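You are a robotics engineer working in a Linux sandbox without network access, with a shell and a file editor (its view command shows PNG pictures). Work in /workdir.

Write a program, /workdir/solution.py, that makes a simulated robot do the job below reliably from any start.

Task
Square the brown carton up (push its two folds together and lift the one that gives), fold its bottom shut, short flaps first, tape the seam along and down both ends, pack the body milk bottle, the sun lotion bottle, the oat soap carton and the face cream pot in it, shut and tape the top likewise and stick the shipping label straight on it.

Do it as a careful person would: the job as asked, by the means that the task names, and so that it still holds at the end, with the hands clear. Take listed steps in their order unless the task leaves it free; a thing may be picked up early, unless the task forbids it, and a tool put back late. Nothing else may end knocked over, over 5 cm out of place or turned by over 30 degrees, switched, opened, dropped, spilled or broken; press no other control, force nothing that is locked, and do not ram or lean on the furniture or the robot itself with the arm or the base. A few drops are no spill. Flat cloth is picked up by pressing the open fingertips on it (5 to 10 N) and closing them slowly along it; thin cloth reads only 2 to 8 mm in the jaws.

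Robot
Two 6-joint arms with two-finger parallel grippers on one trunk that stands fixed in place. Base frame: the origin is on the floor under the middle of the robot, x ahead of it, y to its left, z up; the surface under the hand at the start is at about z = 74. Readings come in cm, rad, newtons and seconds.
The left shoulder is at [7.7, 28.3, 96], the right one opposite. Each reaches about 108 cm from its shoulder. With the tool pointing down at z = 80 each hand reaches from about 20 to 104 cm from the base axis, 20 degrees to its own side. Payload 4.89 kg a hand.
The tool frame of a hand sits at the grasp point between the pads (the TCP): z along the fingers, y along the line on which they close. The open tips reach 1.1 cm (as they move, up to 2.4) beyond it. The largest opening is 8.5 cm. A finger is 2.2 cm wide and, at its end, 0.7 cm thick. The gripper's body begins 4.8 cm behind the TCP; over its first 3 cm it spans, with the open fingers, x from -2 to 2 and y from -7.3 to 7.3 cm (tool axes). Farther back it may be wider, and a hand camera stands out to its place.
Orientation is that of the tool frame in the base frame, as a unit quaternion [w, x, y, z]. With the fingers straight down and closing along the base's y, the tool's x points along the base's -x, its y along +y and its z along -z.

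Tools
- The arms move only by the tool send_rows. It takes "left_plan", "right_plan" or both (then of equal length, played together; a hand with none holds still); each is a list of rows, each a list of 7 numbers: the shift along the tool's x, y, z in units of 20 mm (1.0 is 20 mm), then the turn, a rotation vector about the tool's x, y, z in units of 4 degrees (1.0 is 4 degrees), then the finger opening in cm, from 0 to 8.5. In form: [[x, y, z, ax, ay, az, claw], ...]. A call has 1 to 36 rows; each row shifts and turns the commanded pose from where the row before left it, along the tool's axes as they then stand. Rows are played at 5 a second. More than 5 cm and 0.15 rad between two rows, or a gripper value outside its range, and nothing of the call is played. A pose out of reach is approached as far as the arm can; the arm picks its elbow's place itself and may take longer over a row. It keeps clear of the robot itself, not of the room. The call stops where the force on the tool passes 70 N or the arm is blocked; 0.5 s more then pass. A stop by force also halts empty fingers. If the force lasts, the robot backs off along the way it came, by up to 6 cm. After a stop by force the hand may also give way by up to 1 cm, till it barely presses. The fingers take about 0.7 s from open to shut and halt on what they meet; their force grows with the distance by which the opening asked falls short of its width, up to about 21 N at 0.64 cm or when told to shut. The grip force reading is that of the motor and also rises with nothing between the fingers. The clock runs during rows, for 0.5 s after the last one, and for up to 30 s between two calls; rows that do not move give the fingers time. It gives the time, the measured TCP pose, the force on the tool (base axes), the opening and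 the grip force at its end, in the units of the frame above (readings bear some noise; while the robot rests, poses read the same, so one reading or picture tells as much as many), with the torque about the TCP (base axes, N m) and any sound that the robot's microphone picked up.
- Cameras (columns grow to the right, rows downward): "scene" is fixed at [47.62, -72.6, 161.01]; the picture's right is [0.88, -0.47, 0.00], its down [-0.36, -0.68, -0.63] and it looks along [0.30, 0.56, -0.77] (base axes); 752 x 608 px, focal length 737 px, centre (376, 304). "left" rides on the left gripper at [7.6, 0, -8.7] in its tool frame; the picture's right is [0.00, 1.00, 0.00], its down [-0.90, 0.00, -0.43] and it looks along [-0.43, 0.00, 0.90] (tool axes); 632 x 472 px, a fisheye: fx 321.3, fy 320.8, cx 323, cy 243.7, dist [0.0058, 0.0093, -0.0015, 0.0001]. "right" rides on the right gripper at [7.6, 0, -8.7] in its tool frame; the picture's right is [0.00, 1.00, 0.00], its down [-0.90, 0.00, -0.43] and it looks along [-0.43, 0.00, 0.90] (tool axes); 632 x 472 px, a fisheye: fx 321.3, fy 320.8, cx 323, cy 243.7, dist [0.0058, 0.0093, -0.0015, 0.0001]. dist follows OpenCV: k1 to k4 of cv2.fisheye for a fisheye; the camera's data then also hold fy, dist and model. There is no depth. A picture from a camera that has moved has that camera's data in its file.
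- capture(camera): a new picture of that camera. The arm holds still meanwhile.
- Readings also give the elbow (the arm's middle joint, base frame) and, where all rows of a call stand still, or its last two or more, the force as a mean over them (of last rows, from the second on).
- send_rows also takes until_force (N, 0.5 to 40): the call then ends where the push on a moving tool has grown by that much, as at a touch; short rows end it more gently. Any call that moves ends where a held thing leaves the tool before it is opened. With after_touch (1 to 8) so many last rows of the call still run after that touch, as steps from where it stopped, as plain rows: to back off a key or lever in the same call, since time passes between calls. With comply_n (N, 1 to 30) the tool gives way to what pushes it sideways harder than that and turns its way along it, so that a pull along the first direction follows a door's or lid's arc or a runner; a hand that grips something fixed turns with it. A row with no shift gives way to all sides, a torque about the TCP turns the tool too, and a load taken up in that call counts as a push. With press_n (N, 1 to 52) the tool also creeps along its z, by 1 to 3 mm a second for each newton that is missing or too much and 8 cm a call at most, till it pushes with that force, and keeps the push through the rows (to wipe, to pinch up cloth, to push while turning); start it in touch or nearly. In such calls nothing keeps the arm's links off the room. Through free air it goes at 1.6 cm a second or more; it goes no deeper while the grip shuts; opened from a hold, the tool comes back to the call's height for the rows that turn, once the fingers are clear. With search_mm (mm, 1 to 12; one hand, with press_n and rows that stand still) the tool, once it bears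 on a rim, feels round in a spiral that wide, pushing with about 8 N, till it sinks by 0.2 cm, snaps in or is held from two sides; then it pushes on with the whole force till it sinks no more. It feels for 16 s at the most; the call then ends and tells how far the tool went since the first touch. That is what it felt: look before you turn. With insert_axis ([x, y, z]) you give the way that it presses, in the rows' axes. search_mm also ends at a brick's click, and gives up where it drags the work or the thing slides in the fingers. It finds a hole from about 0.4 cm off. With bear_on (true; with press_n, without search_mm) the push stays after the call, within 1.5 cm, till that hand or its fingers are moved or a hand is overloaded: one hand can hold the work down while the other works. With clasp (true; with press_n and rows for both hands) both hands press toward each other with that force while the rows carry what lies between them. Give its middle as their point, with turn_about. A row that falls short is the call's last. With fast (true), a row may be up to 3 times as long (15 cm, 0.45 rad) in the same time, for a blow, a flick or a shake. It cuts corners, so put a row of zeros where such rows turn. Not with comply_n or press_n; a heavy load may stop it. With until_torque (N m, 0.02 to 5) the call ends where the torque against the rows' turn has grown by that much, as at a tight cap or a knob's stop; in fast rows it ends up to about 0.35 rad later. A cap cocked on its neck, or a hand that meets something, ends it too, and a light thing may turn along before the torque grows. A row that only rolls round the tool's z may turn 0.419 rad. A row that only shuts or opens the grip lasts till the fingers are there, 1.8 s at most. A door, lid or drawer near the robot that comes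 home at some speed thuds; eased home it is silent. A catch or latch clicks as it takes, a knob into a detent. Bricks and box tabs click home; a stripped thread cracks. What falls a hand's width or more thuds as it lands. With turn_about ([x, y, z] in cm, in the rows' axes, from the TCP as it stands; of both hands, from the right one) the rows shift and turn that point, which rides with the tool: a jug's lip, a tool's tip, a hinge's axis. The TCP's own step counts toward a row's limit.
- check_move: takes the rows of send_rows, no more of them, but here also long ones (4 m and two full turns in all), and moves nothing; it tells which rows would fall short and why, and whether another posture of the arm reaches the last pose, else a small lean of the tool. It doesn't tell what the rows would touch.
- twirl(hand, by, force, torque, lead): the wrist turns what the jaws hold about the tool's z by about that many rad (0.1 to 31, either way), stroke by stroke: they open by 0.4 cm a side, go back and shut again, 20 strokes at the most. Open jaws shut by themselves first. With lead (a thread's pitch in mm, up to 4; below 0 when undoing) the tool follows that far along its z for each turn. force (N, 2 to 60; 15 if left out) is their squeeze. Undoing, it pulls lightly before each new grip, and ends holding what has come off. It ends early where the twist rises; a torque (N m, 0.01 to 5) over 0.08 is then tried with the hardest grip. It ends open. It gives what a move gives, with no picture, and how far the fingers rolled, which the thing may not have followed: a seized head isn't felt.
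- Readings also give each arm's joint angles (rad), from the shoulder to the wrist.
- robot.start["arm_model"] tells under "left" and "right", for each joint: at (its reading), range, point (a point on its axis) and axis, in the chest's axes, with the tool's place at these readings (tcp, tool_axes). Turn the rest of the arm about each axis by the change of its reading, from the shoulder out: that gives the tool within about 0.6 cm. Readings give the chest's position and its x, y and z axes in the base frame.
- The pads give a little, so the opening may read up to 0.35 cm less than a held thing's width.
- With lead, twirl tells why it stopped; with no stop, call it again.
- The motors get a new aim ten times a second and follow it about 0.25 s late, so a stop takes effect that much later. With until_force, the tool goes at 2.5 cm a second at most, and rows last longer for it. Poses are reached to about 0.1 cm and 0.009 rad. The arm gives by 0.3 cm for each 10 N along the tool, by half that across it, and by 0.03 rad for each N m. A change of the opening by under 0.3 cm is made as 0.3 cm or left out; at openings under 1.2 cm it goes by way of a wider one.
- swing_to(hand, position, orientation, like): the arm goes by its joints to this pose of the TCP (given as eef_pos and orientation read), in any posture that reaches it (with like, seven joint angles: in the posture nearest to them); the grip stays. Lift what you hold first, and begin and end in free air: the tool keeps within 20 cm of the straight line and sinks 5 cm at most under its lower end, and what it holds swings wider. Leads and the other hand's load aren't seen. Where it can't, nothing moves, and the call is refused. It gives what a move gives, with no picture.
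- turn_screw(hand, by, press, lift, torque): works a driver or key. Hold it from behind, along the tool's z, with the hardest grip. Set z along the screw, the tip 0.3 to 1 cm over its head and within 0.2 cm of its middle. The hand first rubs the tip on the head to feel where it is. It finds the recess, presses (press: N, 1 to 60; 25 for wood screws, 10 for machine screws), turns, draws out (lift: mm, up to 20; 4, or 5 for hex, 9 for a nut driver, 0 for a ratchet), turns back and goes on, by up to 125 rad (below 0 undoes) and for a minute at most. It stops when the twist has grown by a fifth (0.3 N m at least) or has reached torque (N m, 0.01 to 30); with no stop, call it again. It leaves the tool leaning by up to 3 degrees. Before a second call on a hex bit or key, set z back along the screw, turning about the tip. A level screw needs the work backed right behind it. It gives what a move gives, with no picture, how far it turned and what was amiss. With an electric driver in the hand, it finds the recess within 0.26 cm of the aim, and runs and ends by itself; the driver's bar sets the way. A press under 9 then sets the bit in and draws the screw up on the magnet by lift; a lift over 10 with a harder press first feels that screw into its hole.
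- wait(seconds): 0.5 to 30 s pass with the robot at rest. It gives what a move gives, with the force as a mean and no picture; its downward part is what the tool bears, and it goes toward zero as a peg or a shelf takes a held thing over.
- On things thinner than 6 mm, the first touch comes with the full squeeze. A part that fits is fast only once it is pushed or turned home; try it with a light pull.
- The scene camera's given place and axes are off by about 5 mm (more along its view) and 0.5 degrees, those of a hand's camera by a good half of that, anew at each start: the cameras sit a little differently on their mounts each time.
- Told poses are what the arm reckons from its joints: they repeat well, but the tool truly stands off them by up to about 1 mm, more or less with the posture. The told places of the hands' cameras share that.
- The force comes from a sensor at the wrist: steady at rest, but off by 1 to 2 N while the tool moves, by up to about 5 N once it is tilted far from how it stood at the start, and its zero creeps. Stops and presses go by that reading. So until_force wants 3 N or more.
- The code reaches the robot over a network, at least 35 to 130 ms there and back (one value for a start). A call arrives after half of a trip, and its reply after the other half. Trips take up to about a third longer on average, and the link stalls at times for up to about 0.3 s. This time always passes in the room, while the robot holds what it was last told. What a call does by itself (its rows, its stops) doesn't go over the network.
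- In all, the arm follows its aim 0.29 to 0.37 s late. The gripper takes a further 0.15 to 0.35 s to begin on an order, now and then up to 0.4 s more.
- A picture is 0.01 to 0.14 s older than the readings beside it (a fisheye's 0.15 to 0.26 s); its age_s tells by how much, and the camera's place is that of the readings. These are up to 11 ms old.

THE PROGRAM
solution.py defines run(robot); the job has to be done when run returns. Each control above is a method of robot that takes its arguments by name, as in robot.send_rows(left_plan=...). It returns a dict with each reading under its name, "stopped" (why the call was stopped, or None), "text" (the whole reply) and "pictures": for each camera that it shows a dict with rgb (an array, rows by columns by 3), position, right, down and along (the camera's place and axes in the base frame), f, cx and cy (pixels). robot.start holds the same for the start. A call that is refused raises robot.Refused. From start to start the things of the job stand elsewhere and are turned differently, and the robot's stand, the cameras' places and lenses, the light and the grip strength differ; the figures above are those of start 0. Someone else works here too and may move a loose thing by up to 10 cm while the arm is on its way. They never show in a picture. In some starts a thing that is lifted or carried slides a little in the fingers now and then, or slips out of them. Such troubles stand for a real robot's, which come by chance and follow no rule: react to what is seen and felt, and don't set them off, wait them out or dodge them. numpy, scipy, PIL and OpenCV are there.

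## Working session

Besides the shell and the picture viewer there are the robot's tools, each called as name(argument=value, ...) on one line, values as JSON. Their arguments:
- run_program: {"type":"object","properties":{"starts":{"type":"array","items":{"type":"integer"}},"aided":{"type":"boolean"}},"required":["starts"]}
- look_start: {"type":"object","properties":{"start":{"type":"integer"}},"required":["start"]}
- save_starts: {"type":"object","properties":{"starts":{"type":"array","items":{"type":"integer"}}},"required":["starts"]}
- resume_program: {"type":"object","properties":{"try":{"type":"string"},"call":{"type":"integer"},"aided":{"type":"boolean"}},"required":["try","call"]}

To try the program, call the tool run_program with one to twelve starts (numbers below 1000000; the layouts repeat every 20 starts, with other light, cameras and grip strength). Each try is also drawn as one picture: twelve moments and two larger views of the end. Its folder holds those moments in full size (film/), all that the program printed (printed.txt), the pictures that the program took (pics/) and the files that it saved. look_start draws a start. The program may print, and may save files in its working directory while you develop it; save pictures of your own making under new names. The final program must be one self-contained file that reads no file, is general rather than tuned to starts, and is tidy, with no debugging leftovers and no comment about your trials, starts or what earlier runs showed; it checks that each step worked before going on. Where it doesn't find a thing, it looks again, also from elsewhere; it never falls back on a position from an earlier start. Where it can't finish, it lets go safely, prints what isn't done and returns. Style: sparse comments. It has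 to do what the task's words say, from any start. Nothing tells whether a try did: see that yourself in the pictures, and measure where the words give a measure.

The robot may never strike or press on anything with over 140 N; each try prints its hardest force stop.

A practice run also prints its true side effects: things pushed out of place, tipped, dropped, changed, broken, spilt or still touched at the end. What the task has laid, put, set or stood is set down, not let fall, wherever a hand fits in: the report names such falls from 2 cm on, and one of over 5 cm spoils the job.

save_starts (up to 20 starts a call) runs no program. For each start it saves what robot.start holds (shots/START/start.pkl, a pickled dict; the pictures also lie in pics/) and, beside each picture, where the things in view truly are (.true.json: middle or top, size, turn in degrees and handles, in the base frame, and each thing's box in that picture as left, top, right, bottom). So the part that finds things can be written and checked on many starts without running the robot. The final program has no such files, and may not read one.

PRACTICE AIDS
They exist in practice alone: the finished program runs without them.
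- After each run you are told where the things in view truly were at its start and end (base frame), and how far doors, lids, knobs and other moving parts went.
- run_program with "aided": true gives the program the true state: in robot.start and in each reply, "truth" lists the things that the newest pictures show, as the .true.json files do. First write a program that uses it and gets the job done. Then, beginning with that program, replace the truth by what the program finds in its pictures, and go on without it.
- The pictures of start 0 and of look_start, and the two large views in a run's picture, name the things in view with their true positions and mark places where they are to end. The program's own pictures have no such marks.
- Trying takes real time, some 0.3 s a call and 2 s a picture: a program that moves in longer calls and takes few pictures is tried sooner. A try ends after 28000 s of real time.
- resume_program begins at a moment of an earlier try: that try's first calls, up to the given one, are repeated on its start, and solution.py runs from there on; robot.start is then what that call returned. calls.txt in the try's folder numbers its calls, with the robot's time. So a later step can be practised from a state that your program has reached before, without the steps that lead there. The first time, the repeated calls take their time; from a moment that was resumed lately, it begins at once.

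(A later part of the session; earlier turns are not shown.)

```bash
cd /workdir; for f in t17 t18 t19 t20; do echo "#### $f"; cat dev/$f.py; done
```

```text
#### t17
def run(robot):
    A = Arms(robot)
    c = vec(59.3, 0.45, TABLE); H = 17.88
    d = vec(-cosd(20), sind(20), 0); n = np.cross(d, Z)
    g = truth(A.last)['red tape gun']; G = gun_axes(d, -20)
    v = G.T @ (np.array(g['centre']) - g['handles'][0]); sag = math.degrees(math.atan2(-v[2], v[0]))
    G = G @ turn(Y, sag); Tg = G.T @ A.rot('right'); tp = G.T @ (A.pos('right') - g['handles'][0]) + vec(-23.35, 3.45, 0); log(sag, tp)
    def gp(s, z, tau):
        G = gun_axes(d, tau); return (c + d * s + (H + z) * Z + G @ tp, G @ Tg, 0)
    def mv(tag, *pts, **kw):
        A.play({'right': [gp(*p) for p in pts]}, **kw); F = A.force('right') - F0
        show(A, tag + ' %s Fd %.1f Fn %.1f Fz %.1f' % (pts[-1], F @ d, F @ n, F[2]), [])
    F0 = A.force('right')
    mv('near', (-14.5, 0, 0), (-14.5, -6, 0))
    mv('press', (-11.0, -6, 0), step=0.4)
    mv('up', (-11.0, -3, 5), step=0.5)
    mv('up', (-11.0, -0.3, 12), step=0.5)
    mv('corner', (-11.2, 0.7, 15), step=0.3)
    mv('corner', (-11.2, 1.1, 15), (-10.5, 1.1, 15), step=0.3)
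    mv('top', (-9.5, 0.9, 15), (-4, 0.9, 20), step=0.6)
    R = leaning(n, 30)
    pin = lambda z: touch(c - d * 1 + n * 6 + (H + z) * Z, Z, R, 5.0)
    A.by('left', 4 * Z); show(A, 'left up', ['left'])
    A.play({'left': [(A.aim['left'][0] + n * 12, None, None), (pin(5)[0] + 7 * n, R, 5), pin(3)]}); show(A, 'left', ['left'])
    A.play({'left': [pin(0), pin(-0.3)]}, step=0.7); show(A, 'pin', ['left'])
    mv('top', (4, 0.8, 35), step=0.7)
    mv('top', (10.5, 0.5, 55), step=0.7)
    mv('corner', (12.5, 0.5, 58), step=0.5)
    mv('corner', (13.2, 0, 60), step=0.5)
    mv('corner', (13.6, -1.5, 60), step=0.5)
    for s in (13.0, 12.5, 12.0):
        mv('in', (s, -1.5, 60), step=0.5)
    mv('down', (12.0, -3, 60), step=0.5)
    mv('down', (12.0, -6, 60), step=0.5)
    mv('off', (14.5, -6, 60), step=0.7)
    mv('off', (16, -6, 55), step=1)
    mv('off', (16, 6, 30), step=2)
    A.by('right', vec(10, -30, 5)); show(A, 'away')
    inspect(A, c, d, H)
#### t18
def tip(A, c, e, n, half, lift):
    top = max(c[2], e[2]) + lift
    up = lambda p, z: vec(p[0], p[1], z)
    both(A, [hold(up(c, 104), n, half + 3, -60), hold(c, n, half + 3, -60)]); show(A, 'beside')
    both(A, [hold(c, n, half - 0.45, -60)], step=0.6); show(A, 'clasp')
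    both(A, [hold(up(c + (e - c) * k / 6, top), n, half - 0.45, -60 + 15 * k) for k in range(7)], step=1.5); show(A, 'tip')
    both(A, [hold(e + Z, n, half - 0.45, 30), hold(e, n, half - 0.45, 30)], step=0.8); show(A, 'set')
    both(A, [hold(e, n, half + 3, 30), hold(up(e, 100), n, half + 4, 10)]); show(A, 'free')

def run(robot):
    A = Arms(robot)
    c = vec(59.25, 0.55, TABLE); psi = 19
    d = vec(-cosd(psi), sind(psi), 0); n = np.cross(d, Z)
    A.go('right', vec(65, -22, 112), down(60))
    e = vec(62, 0, TABLE)
    tip(A, c + 12.65 * Z, e + 11.35 * Z, n, 7.85, 5)
    robot.capture(camera='left')
    tip(A, e + 11.35 * Z + d * 1.0, e + 6.5 * Z, n, 7.85, 4.5)
    robot.capture(camera='left')
    T = truth(A.last); log(T['C'], T.get('C back wall'))
    H = 10.3
    def spread(phi, r=5.0, off=0.0):
        P = []
        for o in (n, -n):
            nor = -(o * cosd(phi) + Z * sind(phi))
            P.append(touch(e + o * 7.68 + H * Z + r * (Z * cosd(phi) - o * sind(phi)) + nor * (0.18 + off), nor, leaning(o, 15), 5.0))
        return P
    both(A, [spread(0, 12, 1.6), spread(0, 5.5, 1.6)]); show(A, 'inside')
    for ps in ((-10, -30), (-50, -70), (-90,), (-100,), (-110,)):
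        both(A, [spread(p) for p in ps], step=1.0); show(A, 'spread %d' % ps[-1])
    A.wait(4); show(A, 'held')
    both(A, [spread(p) for p in (-90, -70, -50, -30)] + [spread(-20, 6, 1), spread(-10, 14, 1)], step=1.2); A.wait(); show(A, 'off')
    robot.capture(camera='left'); robot.capture(camera='scene')
    A.wait()
#### t19
def run(robot):
    A = Arms(robot)
    psi = 19; d = vec(-cosd(psi), sind(psi), 0); n = np.cross(d, Z); c = vec(62.0, -0.35, TABLE)
    A.go('right', vec(55, -35, 110), down(0))
    items = [('body milk bottle', (70.2, 44.4), 4.6, 0.6, 2.8, -1.2), ('sun lotion bottle', (77.1, 39.6), 4.6, 0.6, -2.8, -1.2), ('oat soap carton', (62.2, 32.8), 5.5, 0, 0, -2.15), ('face cream pot', (69.1, 28.0), 5.4, 0, 0, -2.15)]
    Rp = frame(-Z, x=n)
    for name, xy, w, off, s, nn in items:
        R = down(-125)
        p = vec(*xy, 0) - R[:, 0] * off
        pot = 'pot' in name
        zt = 75.9 if pot else 75.1
        T = lambda P, z, R, g: (at_tip(vec(P[0], P[1], z), R, w), R, g)
        A.play({'left': [(vec(*A.aim['left'][0][:2], 102), None, None), T(p, 98, R, w + 2), T(p, 88, R, w + 2)]}); A.wait(); robot.capture(camera='left')
        A.play({'left': [T(p, zt + 3, R, w + 2)]}); A.play({'left': [T(p, zt, R, w + 2)]}, step=1); show(A, 'at', ['left'])
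        A.play({'left': [T(p, zt, R, w - 0.7)] * 2}); show(A, 'grip', ['left']); log(A.state['left_grip_force'])
        q = c + d * s + n * nn
        A.play({'left': [T(p, 95.5, R, w - .7), T(q, 95.5, Rp, w - .7)]}); A.wait(); show(A, 'over', ['left']); robot.capture(camera='left')
        floor = 77.35 if pot else 74.5
        A.play({'left': [T(q, floor + zt - 74.4 + 1.5, Rp, w - .7)]}, step=2); show(A, 'in', ['left'])
        A.play({'left': [T(q, floor + zt - 74.4 - 0.8, Rp, w - .7)]}, step=0.3, until_force=3); show(A, 'down', ['left'])
        A.play({'left': [(None, None, w + 1.2)] * 2})
        if s:
            e = np.sign(s) * d; q0 = c + n * -0.6
            A.play({'left': [T(q, 79, Rp, w + 1.2), T(q0 - e * 1.6, 79, Rp, 0), T(q0 - e * 1.6, 79, Rp, 0), T(q0 - e * 1.6, 76.2, Rp, 0)]}, step=1.2); show(A, 'behind', ['left'])
            A.play({'left': [T(q0 + e * 2.0, 76.2, Rp, 0)] + [T(q0 + e * 2.0, 76.2, Rp, g) for g in (1, 2, 3, 4, 5, 6, 6, 6)]}, step=0.6); show(A, 'pushed', ['left'])
            A.play({'left': [T(q0 + e * 1, 77, Rp, 6)]})
        A.play({'left': [T(c - n * 2, 96, Rp, w + 1.2)]}); A.wait(); robot.capture(camera='left'); show(A, 'out', ['left'])
        t = truth(A.last)[name]; v = np.array(t['centre']) - c; log(name, 's %.1f n %.1f z %.1f' % (v @ d, v @ n, v[2]), t['yaw'], t['tilt'])
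    A.wait()
#### t20
def run(robot):
    A = Arms(robot)
    psi = 19; d = vec(-cosd(psi), sind(psi), 0); n = np.cross(d, Z); c = vec(61.35, -0.05, TABLE)
    Rp = frame(-Z, x=n); R = down(-125); w = 5.4; p = vec(68.3, 34, 0); q = c - n * 2.15
    T = lambda P, z, R, g: (at_tip(vec(P[0], P[1], z), R, w), R, g)
    A.play({'left': [T(p, 96, R, w + 2), T(p, 79, R, w + 2), T(p, 75.9, R, w + 2), T(p, 75.9, R, w - .7), T(p, 75.9, R, w - .7)]}); show(A, 'grip', ['left'])
    A.play({'left': [T(p, 95.5, R, w - .7), T(q, 95.5, Rp, w - .7), T(q, 80.5, Rp, w - .7)]})
    A.play({'left': [T(q, 78, Rp, w - .7)]}, step=0.3, until_force=3); show(A, 'down', ['left'])
    A.play({'left': [(None, None, w + 1.2)] * 2 + [T(q, 96, Rp, w + 1.2)]}); A.wait(); robot.capture(camera='left')
    H = 10.3
    def push(out, half, h, phi, r, lean, g, off=0.0):
        P = []
        for o in (out, -out):
            nor = o * cosd(phi) + Z * sind(phi)
            P.append(touch(c + o * half + h * Z + r * (Z * cosd(phi) - o * sind(phi)) + nor * (0.18 + off), nor, leaning(o, lean), g))
        return P
    S = lambda phi, r=5.0, off=0.0: push(d, 11.18, H - 0.4, phi, r, 8, 0.0, off)
    a = S(0, 12, 1.2)
    both(A, [(a[0], (vec(68, -25, 102), down(80), 0)), a, S(0, 5, 1.2), S(0)]); show(A, 'outside')
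    both(A, [S(p) for p in range(15, 91, 15)], step=1.2); show(A, 'short 90')
    for p in (110, 130, 140, 146):
        both(A, [S(p, 4.6)], step=0.8); show(A, 'short %d' % p)
    A.wait(10)
    both(A, [S(110, 4.6), S(85, 4.6), S(85, 4.6, 3)], step=1.2); show(A, 'short off')
    both(A, [S(85, 4.6, 11)]); show(A, 'short off')
    L = lambda phi, r=5.0, off=0.0: push(n, 7.68, H, phi, r, 28, 5.0, off)
    def under(m, z):
        return [(at_tip(c + o * m + (H + z) * Z, leaning(o, 28), 5.0, x=-1.1), leaning(o, 28), 5.0) for o in (n, -n)]
    both(A, [under(15.5, 11), under(15.5, 1.8)]); show(A, 'outside')
    both(A, [under(12.3, 2.3)], step=0.8); show(A, 'under')
    both(A, [L(-28, 3.9), L(-10, 4.5)], step=0.8); show(A, 'under')
    for ps in ((10, 20), (35, 50), (65, 80), (90,), (97,)):
        both(A, [L(p) for p in ps], step=1.0); show(A, 'long %d' % ps[-1])
    A.wait(6); show(A, 'held')
    both(A, [L(p) for p in (75, 60, 45, 30)] + [L(30, 5, 3)], step=1.2); A.wait(); show(A, 'long off')
    robot.capture(camera='left'); T = truth(A.last); log(T['C'], T.get('C back wall'))
    Tg = turn(Y, -30) @ down(0); tp = vec(-20.3, 3.45, 0)
    A.play({'right': [(vec(55, -31, 104), Tg, 5)]}); A.wait(); robot.capture(camera='right'); log(truth(A.last).get('red tape gun'))
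    A.wait()
```

```bash
cd /workdir; for f in t22 t23 t25; do echo "#### $f"; cat dev/$f.py; done; cat dev/last.sh; cat dev/fake.py dev/dry.py dev/kin.py dev/lay.py
```

```text
#### t22
def run(robot):
    A = Arms(robot)
    psi = 19; d = vec(-cosd(psi), sind(psi), 0); n = np.cross(d, Z); c = vec(62.0, -0.35, TABLE)
    both(A, [[(A.aim[h][0] + 8 * n * s, None, None) for h, s in (('left', 1), ('right', -1))]])
    H = 10.3
    def push(out, half, h, phi, r, lean, g, off=0.0):
        P = []
        for o in (out, -out):
            nor = o * cosd(phi) + Z * sind(phi)
            P.append(touch(c + o * half + h * Z + r * (Z * cosd(phi) - o * sind(phi)) + nor * (0.18 + off), nor, leaning(o, lean), g))
        return P
    S = lambda phi, r=5.0, off=0.0: push(d, 11.18, H - 0.4, phi, r, 8, 0.0, off)
    a = S(0, 12, 1.2)
    both(A, [(a[0], (vec(70, -15, 100), down(110), 0)), a, S(0, 5, 1.2), S(0)]); show(A, 'outside')
    both(A, [S(p) for p in range(15, 91, 15)], step=1.2); show(A, 'short 90')
    for p in (130, 150):
        both(A, [S(p, 4.6)], step=0.8); show(A, 'short %d' % p)
    A.wait(14)
    both(A, [S(110, 4.6), S(85, 4.6), S(85, 4.6, 3)], step=1.2); show(A, 'short off')
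    both(A, [S(85, 4.6, 11)]); show(A, 'short off')
    L = lambda phi, r=5.0, off=0.0: push(n, 7.68, H, phi, r, 28, 5.0, off)
    def under(m, z):
        return [(at_tip(c + o * m + (H + z) * Z, leaning(o, 10), 5.0, x=-1.1), leaning(o, 10), 5.0) for o in (n, -n)]
    both(A, [under(16, 11), under(16, 1.8)]); show(A, 'outside')
    both(A, [under(11.5, 2.3)], step=0.8); show(A, 'under')
    both(A, [under(8.5, 3.5), push(n, 7.68, H, 10, 4.5, 18, 5.0)], step=0.8); show(A, 'under')
    for ps in ((20,), (35, 50), (65, 80), (90, 97)):
        both(A, [L(p) for p in ps], step=1.0); show(A, 'long %d' % ps[-1])
    A.wait(6); show(A, 'held')
    both(A, [L(p) for p in (75, 60, 45, 30)] + [L(30, 5, 3)], step=1.2); A.wait(); show(A, 'long off')
    T = truth(A.last); c = np.array(T['C']['centre']) + 7.68 * n; c[2] = TABLE; H = 10.48; log(c)
    Tg = turn(Y, -30) @ down(0); tp = vec(-20.3, 3.45, 0)
    p = vec(70.85, -34.4, 76.9) + tp
    R = leaning(d, 25)
    hold = lambda z, g, s=8.0: touch(c + d * s + (H + z) * Z, Z, R, g)
    both(A, [((A.aim['left'][0] + 8 * Z, None, None), (p + 25 * Z, Tg, 5)), (hold(12, 8.5), (p + 15 * Z, Tg, 5)), (hold(5.5, 8.5), (p + 8 * Z, Tg, 5))]); show(A, 'above')
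    A.play({'left': [hold(2, 8), hold(0, 7)]}, step=1); show(A, 'hold')
    A.play({'left': [hold(-0.7, 7)]}, step=1); show(A, 'hold')
    A.play({'right': [(p, Tg, 5), (p, Tg, 0), (p, Tg, 0), (p, Tg, 0)]}); show(A, 'grip', ['right'], tq=True)
    A.by('right', 22 * Z, step=1.5); show(A, 'lift', ['right'], tq=True)
    G = gun_axes(d, 0); o = c - d * 15 + (H + 4) * Z
    A.go('right', o + G @ tp, G @ Tg); A.wait(); robot.capture(camera='left'); A.wait(); show(A, 'ready', tq=True)
    g = truth(A.last)['red tape gun']
    v = G.T @ (np.array(g['centre']) - g['handles'][0]); sag = math.degrees(math.atan2(-v[2], v[0]))
    G = G @ turn(Y, sag); Tg = G.T @ A.rot('right'); tp = G.T @ (A.pos('right') - g['handles'][0]) + vec(-23.35, 3.45, 0); log(sag, tp)
    def gp(s, z, tau):
        G = gun_axes(d, tau); return (c + d * s + (H + z) * Z + G @ tp, G @ Tg, 0)
    def mv(tag, *pts, **kw):
        A.play({'right': [gp(*p) for p in pts]}, **kw); F = A.force('right') - F0
        show(A, tag + ' %s Fd %.1f Fn %.1f Fz %.1f' % (pts[-1], F @ d, F @ n, F[2]), [])
    F0 = A.force('right')
    mv('near', (-14.5, 0, 0), (-14.5, -6, 0))
    mv('press', (-11.0, -6, 0), step=0.4)
    mv('up', (-11.0, -3, 5), (-11.0, -0.3, 12), step=0.7)
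    mv('corner', (-11.2, 0.7, 15), (-11.2, 1.1, 15), (-10.5, 1.1, 15), step=0.3)
    mv('top', (-9.5, 0.9, 15), (-4, 0.9, 20), step=0.8)
    R = leaning(n, 30)
    pin = lambda z: touch(c - d * 1 + n * 6 + (H + z) * Z, Z, R, 5.0)
    A.by('left', 4 * Z)
    A.play({'left': [(A.aim['left'][0] + n * 12, None, None), (pin(5)[0] + 7 * n, R, 5), pin(3)]})
    A.play({'left': [pin(0), pin(-0.3)]}, step=0.7); show(A, 'pin', ['left'])
    mv('top', (4, 0.8, 35), (10.5, 0.5, 55), step=0.9)
    mv('corner', (12.5, 0.5, 58), (13.2, 0, 60), (13.6, -1.5, 60), step=0.6)
    mv('in', (11.9, -1.5, 60), step=0.5)
    mv('down', (11.9, -6, 60), step=0.7)
    mv('off', (14.5, -6, 60), (16, -4, 55), (16, 8, 30), step=2)
    A.by('right', vec(10, -30, 5)); show(A, 'away')
    A.by('left', 14 * Z + 5 * n)
    gun_back(A)
    robot.capture(camera='left'); robot.capture(camera='scene'); A.wait()
    for k in ('label feeder', 'shipping label'): log(truth(A.last).get(k))
#### t23
def run(robot):
    A = Arms(robot)
    u = X; w = Y; end = vec(50.6, -44 - 3.8, 81.5) + u * 1.0; al = 25
    R = frame(w * cosd(al) - Z * sind(al), x=-u)
    P = lambda t, z, g: (at_tip(end + w * t + z * Z, R, 0), R, g)
    A.go('left', vec(60, 25, 105), down(0))
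    A.play({'right': [(vec(52, -48, 100), down(0), 3), P(-3, 12, 3), P(-3, 1, 3)]}); A.wait(); show(A, 'front', ['right'])
    robot.capture(camera='right')
    A.play({'right': [P(1.8, -0.4, 3)]}, step=0.7); A.wait(); show(A, 'in', ['right']); robot.capture(camera='right')
    A.play({'right': [P(1.8, -0.1, 0)] * 2}); A.wait(); show(A, 'pinch', ['right'], tq=True); robot.capture(camera='right'); log(truth(A.wait()).get('shipping label'))
    for t, z in ((1.8, 1), (1.8, 2.5), (1.8, 5), (0, 10)):
        A.play({'right': [P(t, z, 0)]}, step=0.5); A.wait(); show(A, 'lift', ['right'], tq=True); robot.capture(camera='right'); log(truth(A.wait()).get('shipping label'))
    robot.capture(camera='scene'); A.wait()
#### t25
def run(robot):
    A = Arms(robot); A.gap['right'] = 0.0
    psi = 17; d = vec(-cosd(psi), sind(psi), 0); n = np.cross(d, Z); c = vec(62.05, -2.35, TABLE + 10.48)
    al = 20
    R = frame(n * cosd(al) - Z * sind(al), x=d)
    L = c - n * 3.6
    g = L + d * 4.7 + n * 3.8 - n * 5.8 * cosd(al)
    P = lambda t, z, gap: (at_tip(g + n * t + z * Z, R, 0), R, gap)
    def lab(tag):
        robot.capture(camera='left'); r = A.wait(); t = truth(r).get('shipping label'); show(A, tag)
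        if t: v = np.array(t['centre']) - c; log('   s %.1f n %.1f z %.2f' % (v @ d, v @ n, v[2]), {k: x for k, x in t.items() if k not in ('name', 'size', 'centre', 'box')})
    Rl = leaning(n, 25)
    pin = lambda s, m, z, gap=6.0: touch(L + d * s + n * m + z * Z, Z, Rl, gap)
    A.play({'right': [(A.aim['right'][0] + 5 * Z, None, 0), P(-8, 14, 0), P(0, 8, 0)]})
    A.play({'left': [(pin(0, 10, 14)), pin(0, 7, 5)]})
    A.play({'right': [P(0, 4, 0), P(0, 2.0, 0)]}, step=0.6)
    A.play({'right': [P(0, 2.0, 1.0), P(0, 2.0, 1.0), P(0, 1.7, 1.0), P(0, 1.7, 1.0)]}); lab('open')
    A.play({'left': [pin(0, 1.0, 2)]}); A.play({'left': [pin(0, 1.0, 0.0)]}, step=0.4); lab('pin')
    A.play({'left': [pin(0, 1.0, -0.5)]}, step=0.4); lab('pin')
    A.play({'right': [P(-1, 1.7, 1.0)]}, step=0.5); lab('back')
    A.play({'right': [P(-2, 1.7, 1.0)]}, step=0.5); lab('back')
    A.play({'right': [P(-5, 1.7, 1.0)]}, step=0.5); lab('back')
    A.play({'left': [pin(0, 1.0, 5)]}, step=1); lab('up')
    A.play({'left': [pin(0, -2.5, 2), pin(0, -2.5, -0.5)]}, step=0.7); lab('press')
    A.play({'left': [pin(0, 0, 8)]}, step=1); lab('up')
    robot.capture(camera='scene'); A.wait()
d=$(ls -d runs/* | tail -1); echo $d; cut -c1-${W:-260} $d/log.txt | tail -n ${N:-80}
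f=$(ls $d/pics/*.png | grep -v '/000_' | tail -n ${K:-12}); [ -n "$f" ] && python3 dev/mont.py view/a.png ${C:-4} ${S:-480} $f
import sys; sys.path.insert(0, '/workdir/dev')
from kin import *
class Fake:
    class Refused(Exception): pass
    def __init__(s, edge=36, q=None):
        s.q = q or {h: ARM[h].q0.copy() for h in ARM}
        s.g = {h: 8.5 for h in ARM}; s.cmd = {h: ARM[h].fk(s.q[h])[:2] for h in ARM}
        s.t = 0; s.edge = edge; s.extra = {}; s.boxes = {}
        s.reset(); s.start = s.reply()
    def reset(s): s.worst = {}
    def note(s, k, v):
        if k not in s.worst or v[0] < s.worst[k][0]: s.worst[k] = v
    def report(s, lim=None):
        lim = lim or dict(err=-0.2, lim=12, sing=14, self=3, stand=4, other=3, table=1)
        out = ' '.join('%s[%s]' % (k, ' '.join('%.1f' % x if isinstance(x, float) else str(x) for x in v)) for k, v in sorted(s.worst.items()) if v[0] < lim.get(k.split('.')[0], 1.0))
        s.reset(); return out
    def reply(s):
        r = {'stopped': None, 'clock': s.t, 'pictures': {}, 'text': ''}
        for h in ARM:
            p, R = ARM[h].fk(s.q[h])[:2]; x, y, z, w = Rot.from_matrix(R).as_quat()
            r.update({h + '_eef_pos': list(p), h + '_orientation': [w, x, y, z], h + '_contact_force': [0, 0, 0], h + '_ft_torque': [0, 0, 0], h + '_finger_gap': s.g[h], h + '_grip_force': 0,
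                      h + '_joint angles': list(np.insert(s.q[h], 2, 0))})
        return r
    def check(s):
        S = {}
        for h in ARM:
            S[h] = ARM[h].spheres(s.q[h], s.g[h])
            if h in s.extra:
                p, R = ARM[h].fk(s.q[h])[:2]; E = s.extra[h].copy(); E[:, :3] = p + E[:, :3] @ R.T; S[h] = np.vstack([S[h], E])
            k = '.' + h[0]; M = S[h][S[h][:, 4] >= 3]
            s.note('lim' + k, margin(h, s.q[h])); s.note('sing' + k, (math.degrees(min(abs(s.q[h][4]), math.pi - abs(s.q[h][4]))),))
            s.note('self' + k, self_dist(S[h]))
            s.note('stand' + k, box_dist(M, np.array([2, 0, 75.75]), np.eye(3), np.array([14, 55, 4])))
            s.note('table' + k, box_dist(M[M[:, 4] != 10], np.array([s.edge + 40, 0, 72]), np.eye(3), np.array([40, 80, 2])))
            for n, b in s.boxes.items(): s.note(n + k, box_dist(M[M[:, 4] != 10], *b))
        s.note('other', dist(S['left'], S['right']))
    def send_rows(s, left_plan=None, right_plan=None, **kw):
        P = {h: p for h, p in (('left', left_plan), ('right', right_plan)) if p}
        n = len(next(iter(P.values()))); assert n <= 36
        for i in range(n):
            for h in P:
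                r = np.array(P[h][i], float); p, R = s.cmd[h]
                assert np.linalg.norm(r[:3]) * 2 <= 5 and np.linalg.norm(r[3:6]) * 4 <= math.degrees(0.15 if np.abs(r[3:5]).max() > 1e-6 else .419), r
                s.cmd[h] = (p + R @ r[:3] * 2, R @ Rot.from_rotvec(np.radians(r[3:6] * 4)).as_matrix()); s.g[h] = r[6]
                s.q[h], e = ARM[h].ik(s.q[h], *s.cmd[h]); s.note('err.' + h[0], (-e,))
            if i % 2 == 0 or i == n - 1: s.check()
        s.t += 0.2 * n + 0.8
        return s.reply()
    def wait(s, seconds): s.t += seconds + 0.6; return s.reply()
    def capture(s, camera): return {'pictures': {}, 'stopped': None}
def load(files, fake, quiet=False):
    ns = {}
    import os; os.chdir('/tmp')
    for f in files: exec(compile(open('/workdir/' + f).read(), f, 'exec'), ns)
    def show(A, tag='', *a, **k):
        r = A.robot.report()
        if r or not quiet: print('  %s: %s' % (tag, r))
    ns['show'] = show; ns['log'] = lambda *a: None
    return ns
import sys; sys.path.insert(0,'/workdir/dev')
from fake import *
ns = load(['solution.py'], None)
ns['truth'] = lambda r: {'C': {'centre': [54.8, 0, 74.2], 'name': 'x'}}
ns['run'](Fake(36))
import pickle, math, numpy as np
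from scipy.spatial.transform import Rotation as Rot
_S = pickle.load(open('/workdir/shots/0/start.pkl', 'rb'))
IDX = [0, 1, 3, 4, 5, 6]
def rod(a, t):
    K = np.array([[0, -a[2], a[1]], [a[2], 0, -a[0]], [-a[1], a[0], 0]])
    return np.eye(3) + math.sin(t) * K + (1 - math.cos(t)) * K @ K
class Arm:
    def __init__(s, h):
        m = _S['arm_model'][h]
        s.h = h
        s.q0 = np.array(m['at'])[IDX]; s.lim = np.array(m['range'])[IDX]
        s.P = np.array(m['point'])[IDX] + [0, 0, 96]; s.A = np.array(m['axis'])[IDX]
        s.A /= np.linalg.norm(s.A, axis=1)[:, None]
        s.p = np.array(m['tcp']) + [0, 0, 96]; s.R = Rot.from_matrix(np.array(m['tool_axes']).T).as_matrix()
    def fk(s, q):
        R = np.eye(3); t = np.zeros(3); P = []; A = []
        for i in range(6):
            P.append(R @ s.P[i] + t); A.append(R @ s.A[i])
            M = rod(s.A[i], q[i] - s.q0[i])
            t = t + R @ (s.P[i] - M @ s.P[i]); R = R @ M
        return R @ s.p + t, R @ s.R, np.array(P), np.array(A)
    def ik(s, q, p, R, it=12):
        q = q.copy()
        for _ in range(it):
            a, B, P, A = s.fk(q)
            e = np.r_[p - a, 20 * Rot.from_matrix(R @ B.T).as_rotvec()]
            if np.abs(e).max() < 0.01: break
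            J = np.vstack([np.cross(A, a - P).T, 20 * A.T])
            q += np.clip(J.T @ np.linalg.solve(J @ J.T + 0.3 * np.eye(6), e), -0.4, 0.4)
        return q, np.abs(e).max()
    def follow(s, q, p1, R1, n=None):
        p0, R0, _, _ = s.fk(q)
        w = Rot.from_matrix(R0.T @ R1).as_rotvec()
        n = n or max(1, int(max(np.linalg.norm(p1 - p0) / 5, np.linalg.norm(w) / 0.2)) + 1)
        out = []
        for k in range(1, n + 1):
            q, e = s.ik(q, p0 + (p1 - p0) * k / n, R0 @ Rot.from_rotvec(w * k / n).as_matrix())
            out.append((q, e))
        return out
    def spheres(s, q, gap=0.0):
        p, R, P, A = s.fk(q)
        S = []
        def cap(a, b, r, name):
            n = max(2, int(np.linalg.norm(b - a) / (0.7 * r)) + 1)
            for t in np.linspace(0, 1, n): S.append((*(a + (b - a) * t), r, name))
        inw = P[1] - P[0]; inw[2] = 0; inw /= np.linalg.norm(inw)
        cap(P[0] - [0, 0, 16], P[0] + [0, 0, 2], 6.2, 0); cap(P[0], P[1] + inw * 2, 6.2, 0)
        cap(P[1], P[2] + inw * 13.1, 5.5, 1); cap(P[2] + inw * 15, P[2], 6.0, 2)
        cap(P[2], P[3], 4.3, 3); cap(P[3] - inw * 2, P[4], 4.1, 4)
        w3 = p - R[:, 2] * 24.2
        u = (w3 - P[4]) / np.linalg.norm(w3 - P[4])
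        cap(P[4] - u * 2, w3, 4.1, 5)
        cap(w3 - R[:, 2] * 4, p - R[:, 2] * 12, 3.9, 6)
        T = lambda x, y, h: p + R @ np.array([x, y, -h])
        cap(T(-4.2, 0, 9.3), T(-4.2, 0, 11), 2.0, 7); cap(T(8.1, -0.7, 9.8), T(8.1, 0.7, 9.8), 2.0, 8); cap(T(4, 0, 12), T(7, 0, 10.5), 0.9, 8)
        cap(T(0, -1, 7), T(0, 1, 7), 2.3, 9)
        tl = np.interp(gap, [0, 2, 4, 6, 7.5, 8.5], [2.45, 2.42, 2.22, 1.87, 1.47, 1.12])
        for sg in (-1, 1):
            for x in (-0.6, 0.6): cap(T(x, sg * (gap / 2 + 0.4), 0.5 - tl), T(x, sg * (gap / 2 + 0.6), 3.8 - tl), 0.55, 10)
            cap(T(0, sg * (gap / 2 + 1.0), 4.6 - tl), T(0, sg * (gap / 2 + 2.1), 5.3 - tl), 1.3, 9)
            cap(T(0, sg * (gap / 2 + 2.1), 5.3 - tl), T(0, sg * (5.2 + gap * 0.08), 6.8 + gap * 0.24), 1.3, 9)
        return np.array(S)
NAMES = 'base upper elbow fore w1 w2 body box cam link finger gun'.split()
ARM = {h: Arm(h) for h in ('left', 'right')}
def dist(S, T):
    D = np.linalg.norm(S[:, None, :3] - T[None, :, :3], axis=2) - S[:, None, 3] - T[None, :, 3]
    i, j = np.unravel_index(D.argmin(), D.shape)
    return D[i, j], NAMES[int(S[i, 4])], NAMES[int(T[j, 4])]
def self_dist(S):
    a = dist(S[S[:, 4] >= 6], S[S[:, 4] <= 3]); b = dist(S[(S[:, 4] >= 4) & (S[:, 4] <= 5)], S[S[:, 4] <= 1])
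    return min(a, b)
def box_dist(S, c, R, half):
    L = np.abs((S[:, :3] - c) @ R) - half
    d = np.linalg.norm(np.maximum(L, 0), axis=1) + np.minimum(L.max(1), 0) - S[:, 3]
    i = d.argmin()
    return d[i], NAMES[int(S[i, 4])]
def margin(h, q):
    m = np.minimum(q - ARM[h].lim[:, 0], ARM[h].lim[:, 1] - q)
    return math.degrees(m.min()), int(m.argmin()) + 1
if __name__ == '__main__':
    s = pickle.load(open('/workdir/shots/5/start.pkl', 'rb'))
    for h in ARM:
        p, R, P, A = ARM[h].fk(np.array(s[h + '_joint angles'])[IDX]); print(p, s[h + '_eef_pos'], P[2], s[h + '_elbow'])
import json, glob, numpy as np, math
def things(s):
    T = {}
    for f in glob.glob('/workdir/shots/%d/pics/*.true.json' % s):
        t = json.load(open(f))
        for k in (t if isinstance(t, list) else t['things']): T[k['name']] = k
    return T
def rect(c, w, h, yaw):
    a = math.radians(yaw); u = np.array([math.cos(a), math.sin(a)]); v = np.array([-u[1], u[0]])
    return np.array([np.array(c[:2]) + i * w / 2 * u + j * h / 2 * v for i, j in ((-1, -1), (1, -1), (1, 1), (-1, 1))])
if __name__ == '__main__':
    import cv2
    S = 3.0; im = np.full((4 * 240, 5 * 400, 3), 255, np.uint8)
    for s in range(20):
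        T = things(s); o = np.array([s % 5 * 400, s // 5 * 240])
        px = lambda P: (o + np.stack([200 - np.array(P)[..., 1] * S, 240 - (np.array(P)[..., 0] - 30) * S], -1)).astype(np.int32)
        def poly(P, col): cv2.polylines(im, [px(P)], True, col, 1, cv2.LINE_AA)
        for x in (40, 60, 80, 100): poly([[x, -65], [x, 65]], (225, 225, 225))
        for y in (-40, -20, 0, 20, 40): poly([[32, y], [108, y]], (225, 225, 225))
        for n, col in (('yellow kit tray', (0, 170, 200)), ('shipping label', (0, 0, 0)), ('oat soap carton', (0, 160, 0)), ('face cream pot', (200, 0, 0))):
            if n in T: t = T[n]; poly(rect(t['centre'], *t['size'][:2], t['yaw']), col)
        if 'red tape gun' in T:
            t = T['red tape gun']; a = math.radians(t['yaw']); u = np.array([math.cos(a), math.sin(a)]); v = np.array([-u[1], u[0]]); c = np.array(t['centre'][:2])
            poly(rect(c - 9.2 * u - 1.75 * v, 12.6, 2.2, t['yaw']), (0, 0, 220)); cv2.circle(im, tuple(px(c + 3.4 * u + .7 * v)), int(5.4 * S), (0, 0, 220)); cv2.circle(im, tuple(px(c + 13.95 * u - 5.2 * v)), 4, (0, 0, 220))
        if 'brown carton' in T:
            t = T['brown carton']; a = math.radians(t['yaw']); u = np.array([math.cos(a), math.sin(a)])
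            poly(rect(np.array(t['centre'][:2]) + 7.5 * u, 37, 25.3, t['yaw']), (40, 90, 150))
        if 'leaflet' in T: t = T['leaflet']; poly(rect(t['centre'], *t['size'][:2], t['yaw']), (120, 120, 120))
        cv2.putText(im, str(s), tuple(o + [5, 20]), 0, .6, (0, 0, 0))
    cv2.imwrite('/workdir/view/b.png', im)
    print(things(8).get('leaflet'))
```

View /workdir/start0/pics/000_scene.png

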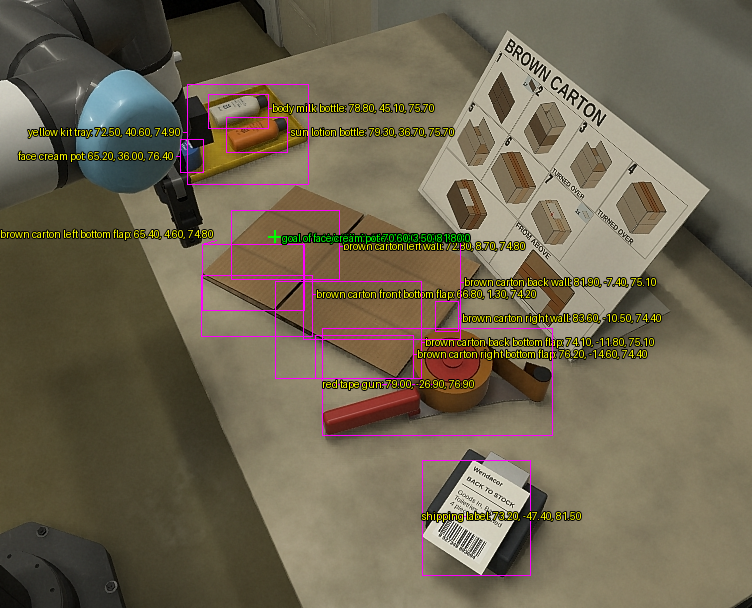

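```bash
cd /workdir; cat dev/v2.py dev/v3.py dev/v4.py dev/insp.py; python3 dev/lay.py; ls runs; ls runs/031* | head -30; cat shots/8/pics/000_scene.true.json | head -c 6000
```

```text
import sys; sys.path.insert(0,'dev')
exec(open('src/a_head.py').read())
import pickle
from lay import things
exec(open('src/c_see.py').read())
np.set_printoptions(precision=2, suppress=True, linewidth=200)
def rot(q): w,x,y,z=q; return Rotation.from_quat([x,y,z,w]).as_matrix()
if __name__=='__main__':
  import time; E=[]
  for s in range(20):
    st=pickle.load(open('shots/%d/start.pkl'%s,'rb'))
    for h in HANDS:
        v=View(st['pictures'][h]); t=time.time(); R=rot(st[h+'_orientation'])
        e=mount_error(v,np.array(st[h+'_eef_pos']),R); E.append(e); print(s,h,e,v.white,'%.2f'%(time.time()-t))
  print(np.mean(E,0),np.std(E,0))
import sys; sys.path.insert(0,'dev')
exec(open('dev/v2.py').read().split("if __name__")[0])
import time
FLAT=[block((-18.5,18.5),(-12.65,12.65),(0,0.8))]
GUN=[drum(3.7,(5.4,)), block((-18.75,-6.3),(-3.55,-1.35),(1.3,4.5))]
def bottle(): return [np.vstack([block((-4.6,3.2),(-2.3,2.3),(1.3,2.1)),block((-4.6,3.2),(-1.4,1.4),(.4,3)),block((4.6,),(-1.4,1.4),(1,2.4))])]
M={'brown carton':(('card',),FLAT),'red tape gun':(('red',),GUN),'oat soap carton':(('green',),[block((-4,4),(-2.75,2.75),(.4,3.4))]),'face cream pot':(('blue',),[drum(2.7,(.4,4.4))]),
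 'sun lotion bottle':(('orange',),bottle()),'body milk bottle':(('white',),bottle()),'yellow kit tray':(('yellow','green','blue','orange','white'),[block((-9.5,9.5),(-14.5,14.5),(0,1.8))])}
R={}
for s in range(20):
    st=pickle.load(open('shots/%d/start.pkl'%s,'rb')); T=things(s)
    for h in HANDS:
        Rt=rot(st[h+'_orientation']); v0=View(st['pictures'][h]); e=mount_error(v0,np.array(st[h+'_eef_pos']),Rt)-vec(0,0,.24)
        v1=View(st['pictures'][h],Rt@e)
        for n,(col,model) in M.items():
            if n not in T or (h=='right')!=(n in('brown carton','red tape gun')): continue
            t=T[n]; c=np.array(t['centre']); yaw=t['yaw']
            if n=='brown carton': c=c+7.5*heading(yaw)
            if 'gun' in n: c=c+3.4*heading(yaw)+.7*heading(yaw+90)
            if 'bottle' in n or 'soap' in n: yaw+=90
            out=[]
            for v in (v0,v1):
                t0=time.time(); p,q=locate(v,lambda tone:likeness(tone,*col),model,c,25 if 'brown' in n or 'tray' in n else 7); d=p[:2]-c[:2]
                out+=[*d,wrap(p[2]-yaw,180),q]
            dl=turn(Z,-yaw)[:2,:2]@d
            R.setdefault(n,[]).append(out+list(dl)+[time.time()-t0])
for n,v in R.items():
    v=np.array(v); print(n,len(v)); print('  med',np.median(v,0)); print('  mad',1.48*np.median(abs(v-np.median(v,0)),0)); print('  max',abs(v).max(0), v[:,7].min())
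import sys; sys.path.insert(0,'dev')
exec(open('dev/v2.py').read().split("if __name__")[0])
from cam import plane
from PIL import Image
rows=[]
for s in (14,18,6):
    st=pickle.load(open('shots/%d/start.pkl'%s,'rb')); T=things(s); h='left'
    Rt=rot(st[h+'_orientation']); v0=View(st['pictures'][h]); e=mount_error(v0,np.array(st[h+'_eef_pos']),Rt)-vec(0,0,.24)
    v=View(st['pictures'][h],Rt@e); c=dict(st['pictures'][h]); c['position']=v.eye; row=[]
    for n,z in (('body milk bottle',76.2),('sun lotion bottle',76.2),('face cream pot',78.4),('oat soap carton',77.4)):
        t=T[n]; u=heading(t['yaw']+90); w=np.cross(Z,u); o=vec(*t['centre'][:2],z)
        row.append(plane(c,o,u,w,(-7,7),(-4.5,4.5),32,1))
        g=np.array([[o+u*a+w*b for a in (-5,-3,0,2.5,4.7)] for b in (-2,-1.4,0,1.4,2)]); 
        if s!=6 and 'soap' not in n: print(n); print(v.at(g).transpose(0,2,1).reshape(5,-1))
    rows.append(np.hstack(row))
Image.fromarray(np.vstack(rows)).save('view/a.png')
def gun_back(A):
    Tg = turn(Y, -30) @ down(0); p = vec(70.75, -34.7, 76.9) + vec(-20.3, 3.45, 0)
    A.go('right', p + vec(0, 0, 32), Tg); A.go('right', p + 6 * Z); A.go('right', p + 0.1 * Z, step=1); show(A, 'gun down', ['right'])
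    A.play({'right': [(None, None, 5)] * 3 + [(p + 20 * Z, None, 5)]})

def inspect(A, c, d, H):
    n = np.cross(d, Z)
    for h, eye, tgt, up in (('left', c + d * 24 + (H + 12) * Z, c + d * 6 + (H - 4) * Z, -Z), ('left', c + d * 4 + (H + 26) * Z, c + H * Z, d)):
        p, R = eye_pose(eye, tgt, up)
        A.go(h, np.array([*A.aim[h][0][:2], 112.]))
        A.go(h, np.array([*p[:2], 112.]), R); A.go(h, p, R); A.wait(); show(A, 'view', [h])
        A.robot.capture(camera=h)
    A.go('left', vec(55, 30, 112), down(0))
    gun_back(A)
    A.play({'right': [(vec(60, -25, 110), down(50), 8.5), (c - d * 19 - n * 4 + (H + 8) * Z, down(105), 8.5)]}); A.wait(); show(A, 'view', ['right'])
    A.robot.capture(camera='right'); A.robot.capture(camera='scene')
None
002_start8
003_start8
004_start8
005_start8
006_start8
007_start8
008_start8
009_start8
010_start8
011_start8
012_start8
013_start8
014_start8
015_start8
016_start8
017_start8
018_start8
019_start8
020_start8
021_start8
022_start8
023_start8
024_start8
025_start8
026_start8
027_start8
028_start8
029_start8
030_start8
031_start8
calls.txt
film
film.png
log.txt
pics
printed.txt
solution.py
{"time_s": 0.0, "things": [{"name": "brown carton", "centre": [54.8, 6.2, 74.2], "size": [22.0, 10.1, 0.4], "yaw": -90.0, "tilt": 0, "foot_top_z": [74.0, 74.3]}, {"name": "body milk bottle", "centre": [70.2, 44.4, 75.7], "size": [4.6, 2.6, 11.1], "yaw": -35.0, "tilt": 90, "foot_top_z": [74.4, 77.0]}, {"name": "brown carton inside", "top": [50.3, 6.2, 81.8], "size": [20.8, 13.8], "yaw": -90.0}, {"name": "sun lotion bottle", "centre": [77.1, 39.6, 75.7], "size": [4.6, 2.6, 11.1], "yaw": -35.0, "tilt": 90, "foot_top_z": [74.4, 77.0], "box": [410, 73, 440, 118]}, {"name": "oat soap carton", "centre": [62.2, 32.8, 75.9], "size": [5.5, 8.0, 3.0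], "yaw": -35.0, "tilt": 0, "foot_top_z": [74.4, 77.4], "box": [329, 104, 373, 150]}, {"name": "face cream pot", "centre": [69.1, 28.0, 76.4], "size": [5.4, 5.4, 4.0], "yaw": -35.0, "tilt": 0, "foot_top_z": [74.4, 78.4], "box": [391, 117, 416, 148]}, {"name": "shipping label", "centre": [56.3, -44.0, 81.5], "size": [7.6, 11.4, 0.0], "yaw": -90.0, "tilt": 0, "foot_top_z": [81.4, 81.6], "box": [412, 479, 551, 578]}, {"name": "brown carton back wall", "centre": [54.8, -8.8, 75.1], "moves": "turns", "axis": [-1.0, 0.0, 0.0], "pivot": [54.8, -19.8, 74.9], "now": 178.0, "shut_open": [90.0, 0.0], "box": [317, 250, 435, 386]}, {"name": "brown carton right wall", "centre": [54.8, -12.3, 74.4], "moves": "turns", "axis": [-1.0, 0.0, 0.0], "pivot": [54.8, -4.8, 74.3], "now": 2.0, "shut_open": [90.0, 0.0], "box": [358, 370, 432, 387]}, {"name": "brown carton back top flap", "centre": [63.7, -8.8, 75.1], "handles": [[66.7, -8.8, 75.1]], "moves": "turns", "axis": [0.0, 1.0, 0.0], "pivot": [59.9, -8.8, 75.1], "now": 0.0, "shut_open": [90.0, 0.0], "box": [388, 243, 491, 367]}, {"name": "brown carton back bottom flap", "centre": [45.9, -8.8, 75.1], "handles": [[42.9, -12.4, 75.1]], "moves": "turns", "axis": [0.0, -1.0, 0.0], "pivot": [49.7, -8.8, 75.1], "now": 0.0, "shut_open": [90.0, 0.0], "box": [265, 265, 355, 397]}, {"name": "brown carton right top flap", "centre": [63.3, -12.3, 74.4], "handles": [[66.3, -12.3, 74.4]], "moves": "turns", "axis": [0.0, -1.0, 0.03], "pivot": [59.5, -12.3, 74.4], "now": -0.0, "shut_open": [90.0, 0.0], "box": [435, 356, 488, 369]}, {"name": "brown carton right bottom flap", "centre": [46.3, -12.3, 74.4], "handles": [[43.3, -9.9, 74.4]], "moves": "turns", "axis": [0.0, 1.0, -0.03], "pivot": [50.1, -12.3, 74.4], "now": -0.0, "shut_open": [90.0, 0.0], "box":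 [297, 384, 354, 398]}, {"name": "yellow kit tray", "centre": [69.9, 36.6, 74.9], "size": [19.0, 29.0, 1.8], "yaw": -35.0, "tilt": 0, "foot_top_z": [74.0, 75.8], "box": [309, 66, 464, 174]}, {"name": "red tape gun", "centre": [56.8, -29.5, 76.9], "size": [30.7, 12.5, 5.8], "yaw": 0.0, "tilt": 0, "foot_top_z": [74.0, 79.8], "handles": [[47.4, -31.2, 76.9]], "box": [304, 365, 585, 486]}, {"name": "brown carton front top flap", "centre": [63.7, 6.2, 74.2], "handles": [[66.7, 6.2, 74.2]], "moves": "turns", "axis": [0.0, -1.0, 0.0], "pivot": [59.9, 6.2, 74.2], "now": 0.0, "shut_open": [90.0, 0.0], "box": [388, 185, 436, 252]}]}
```

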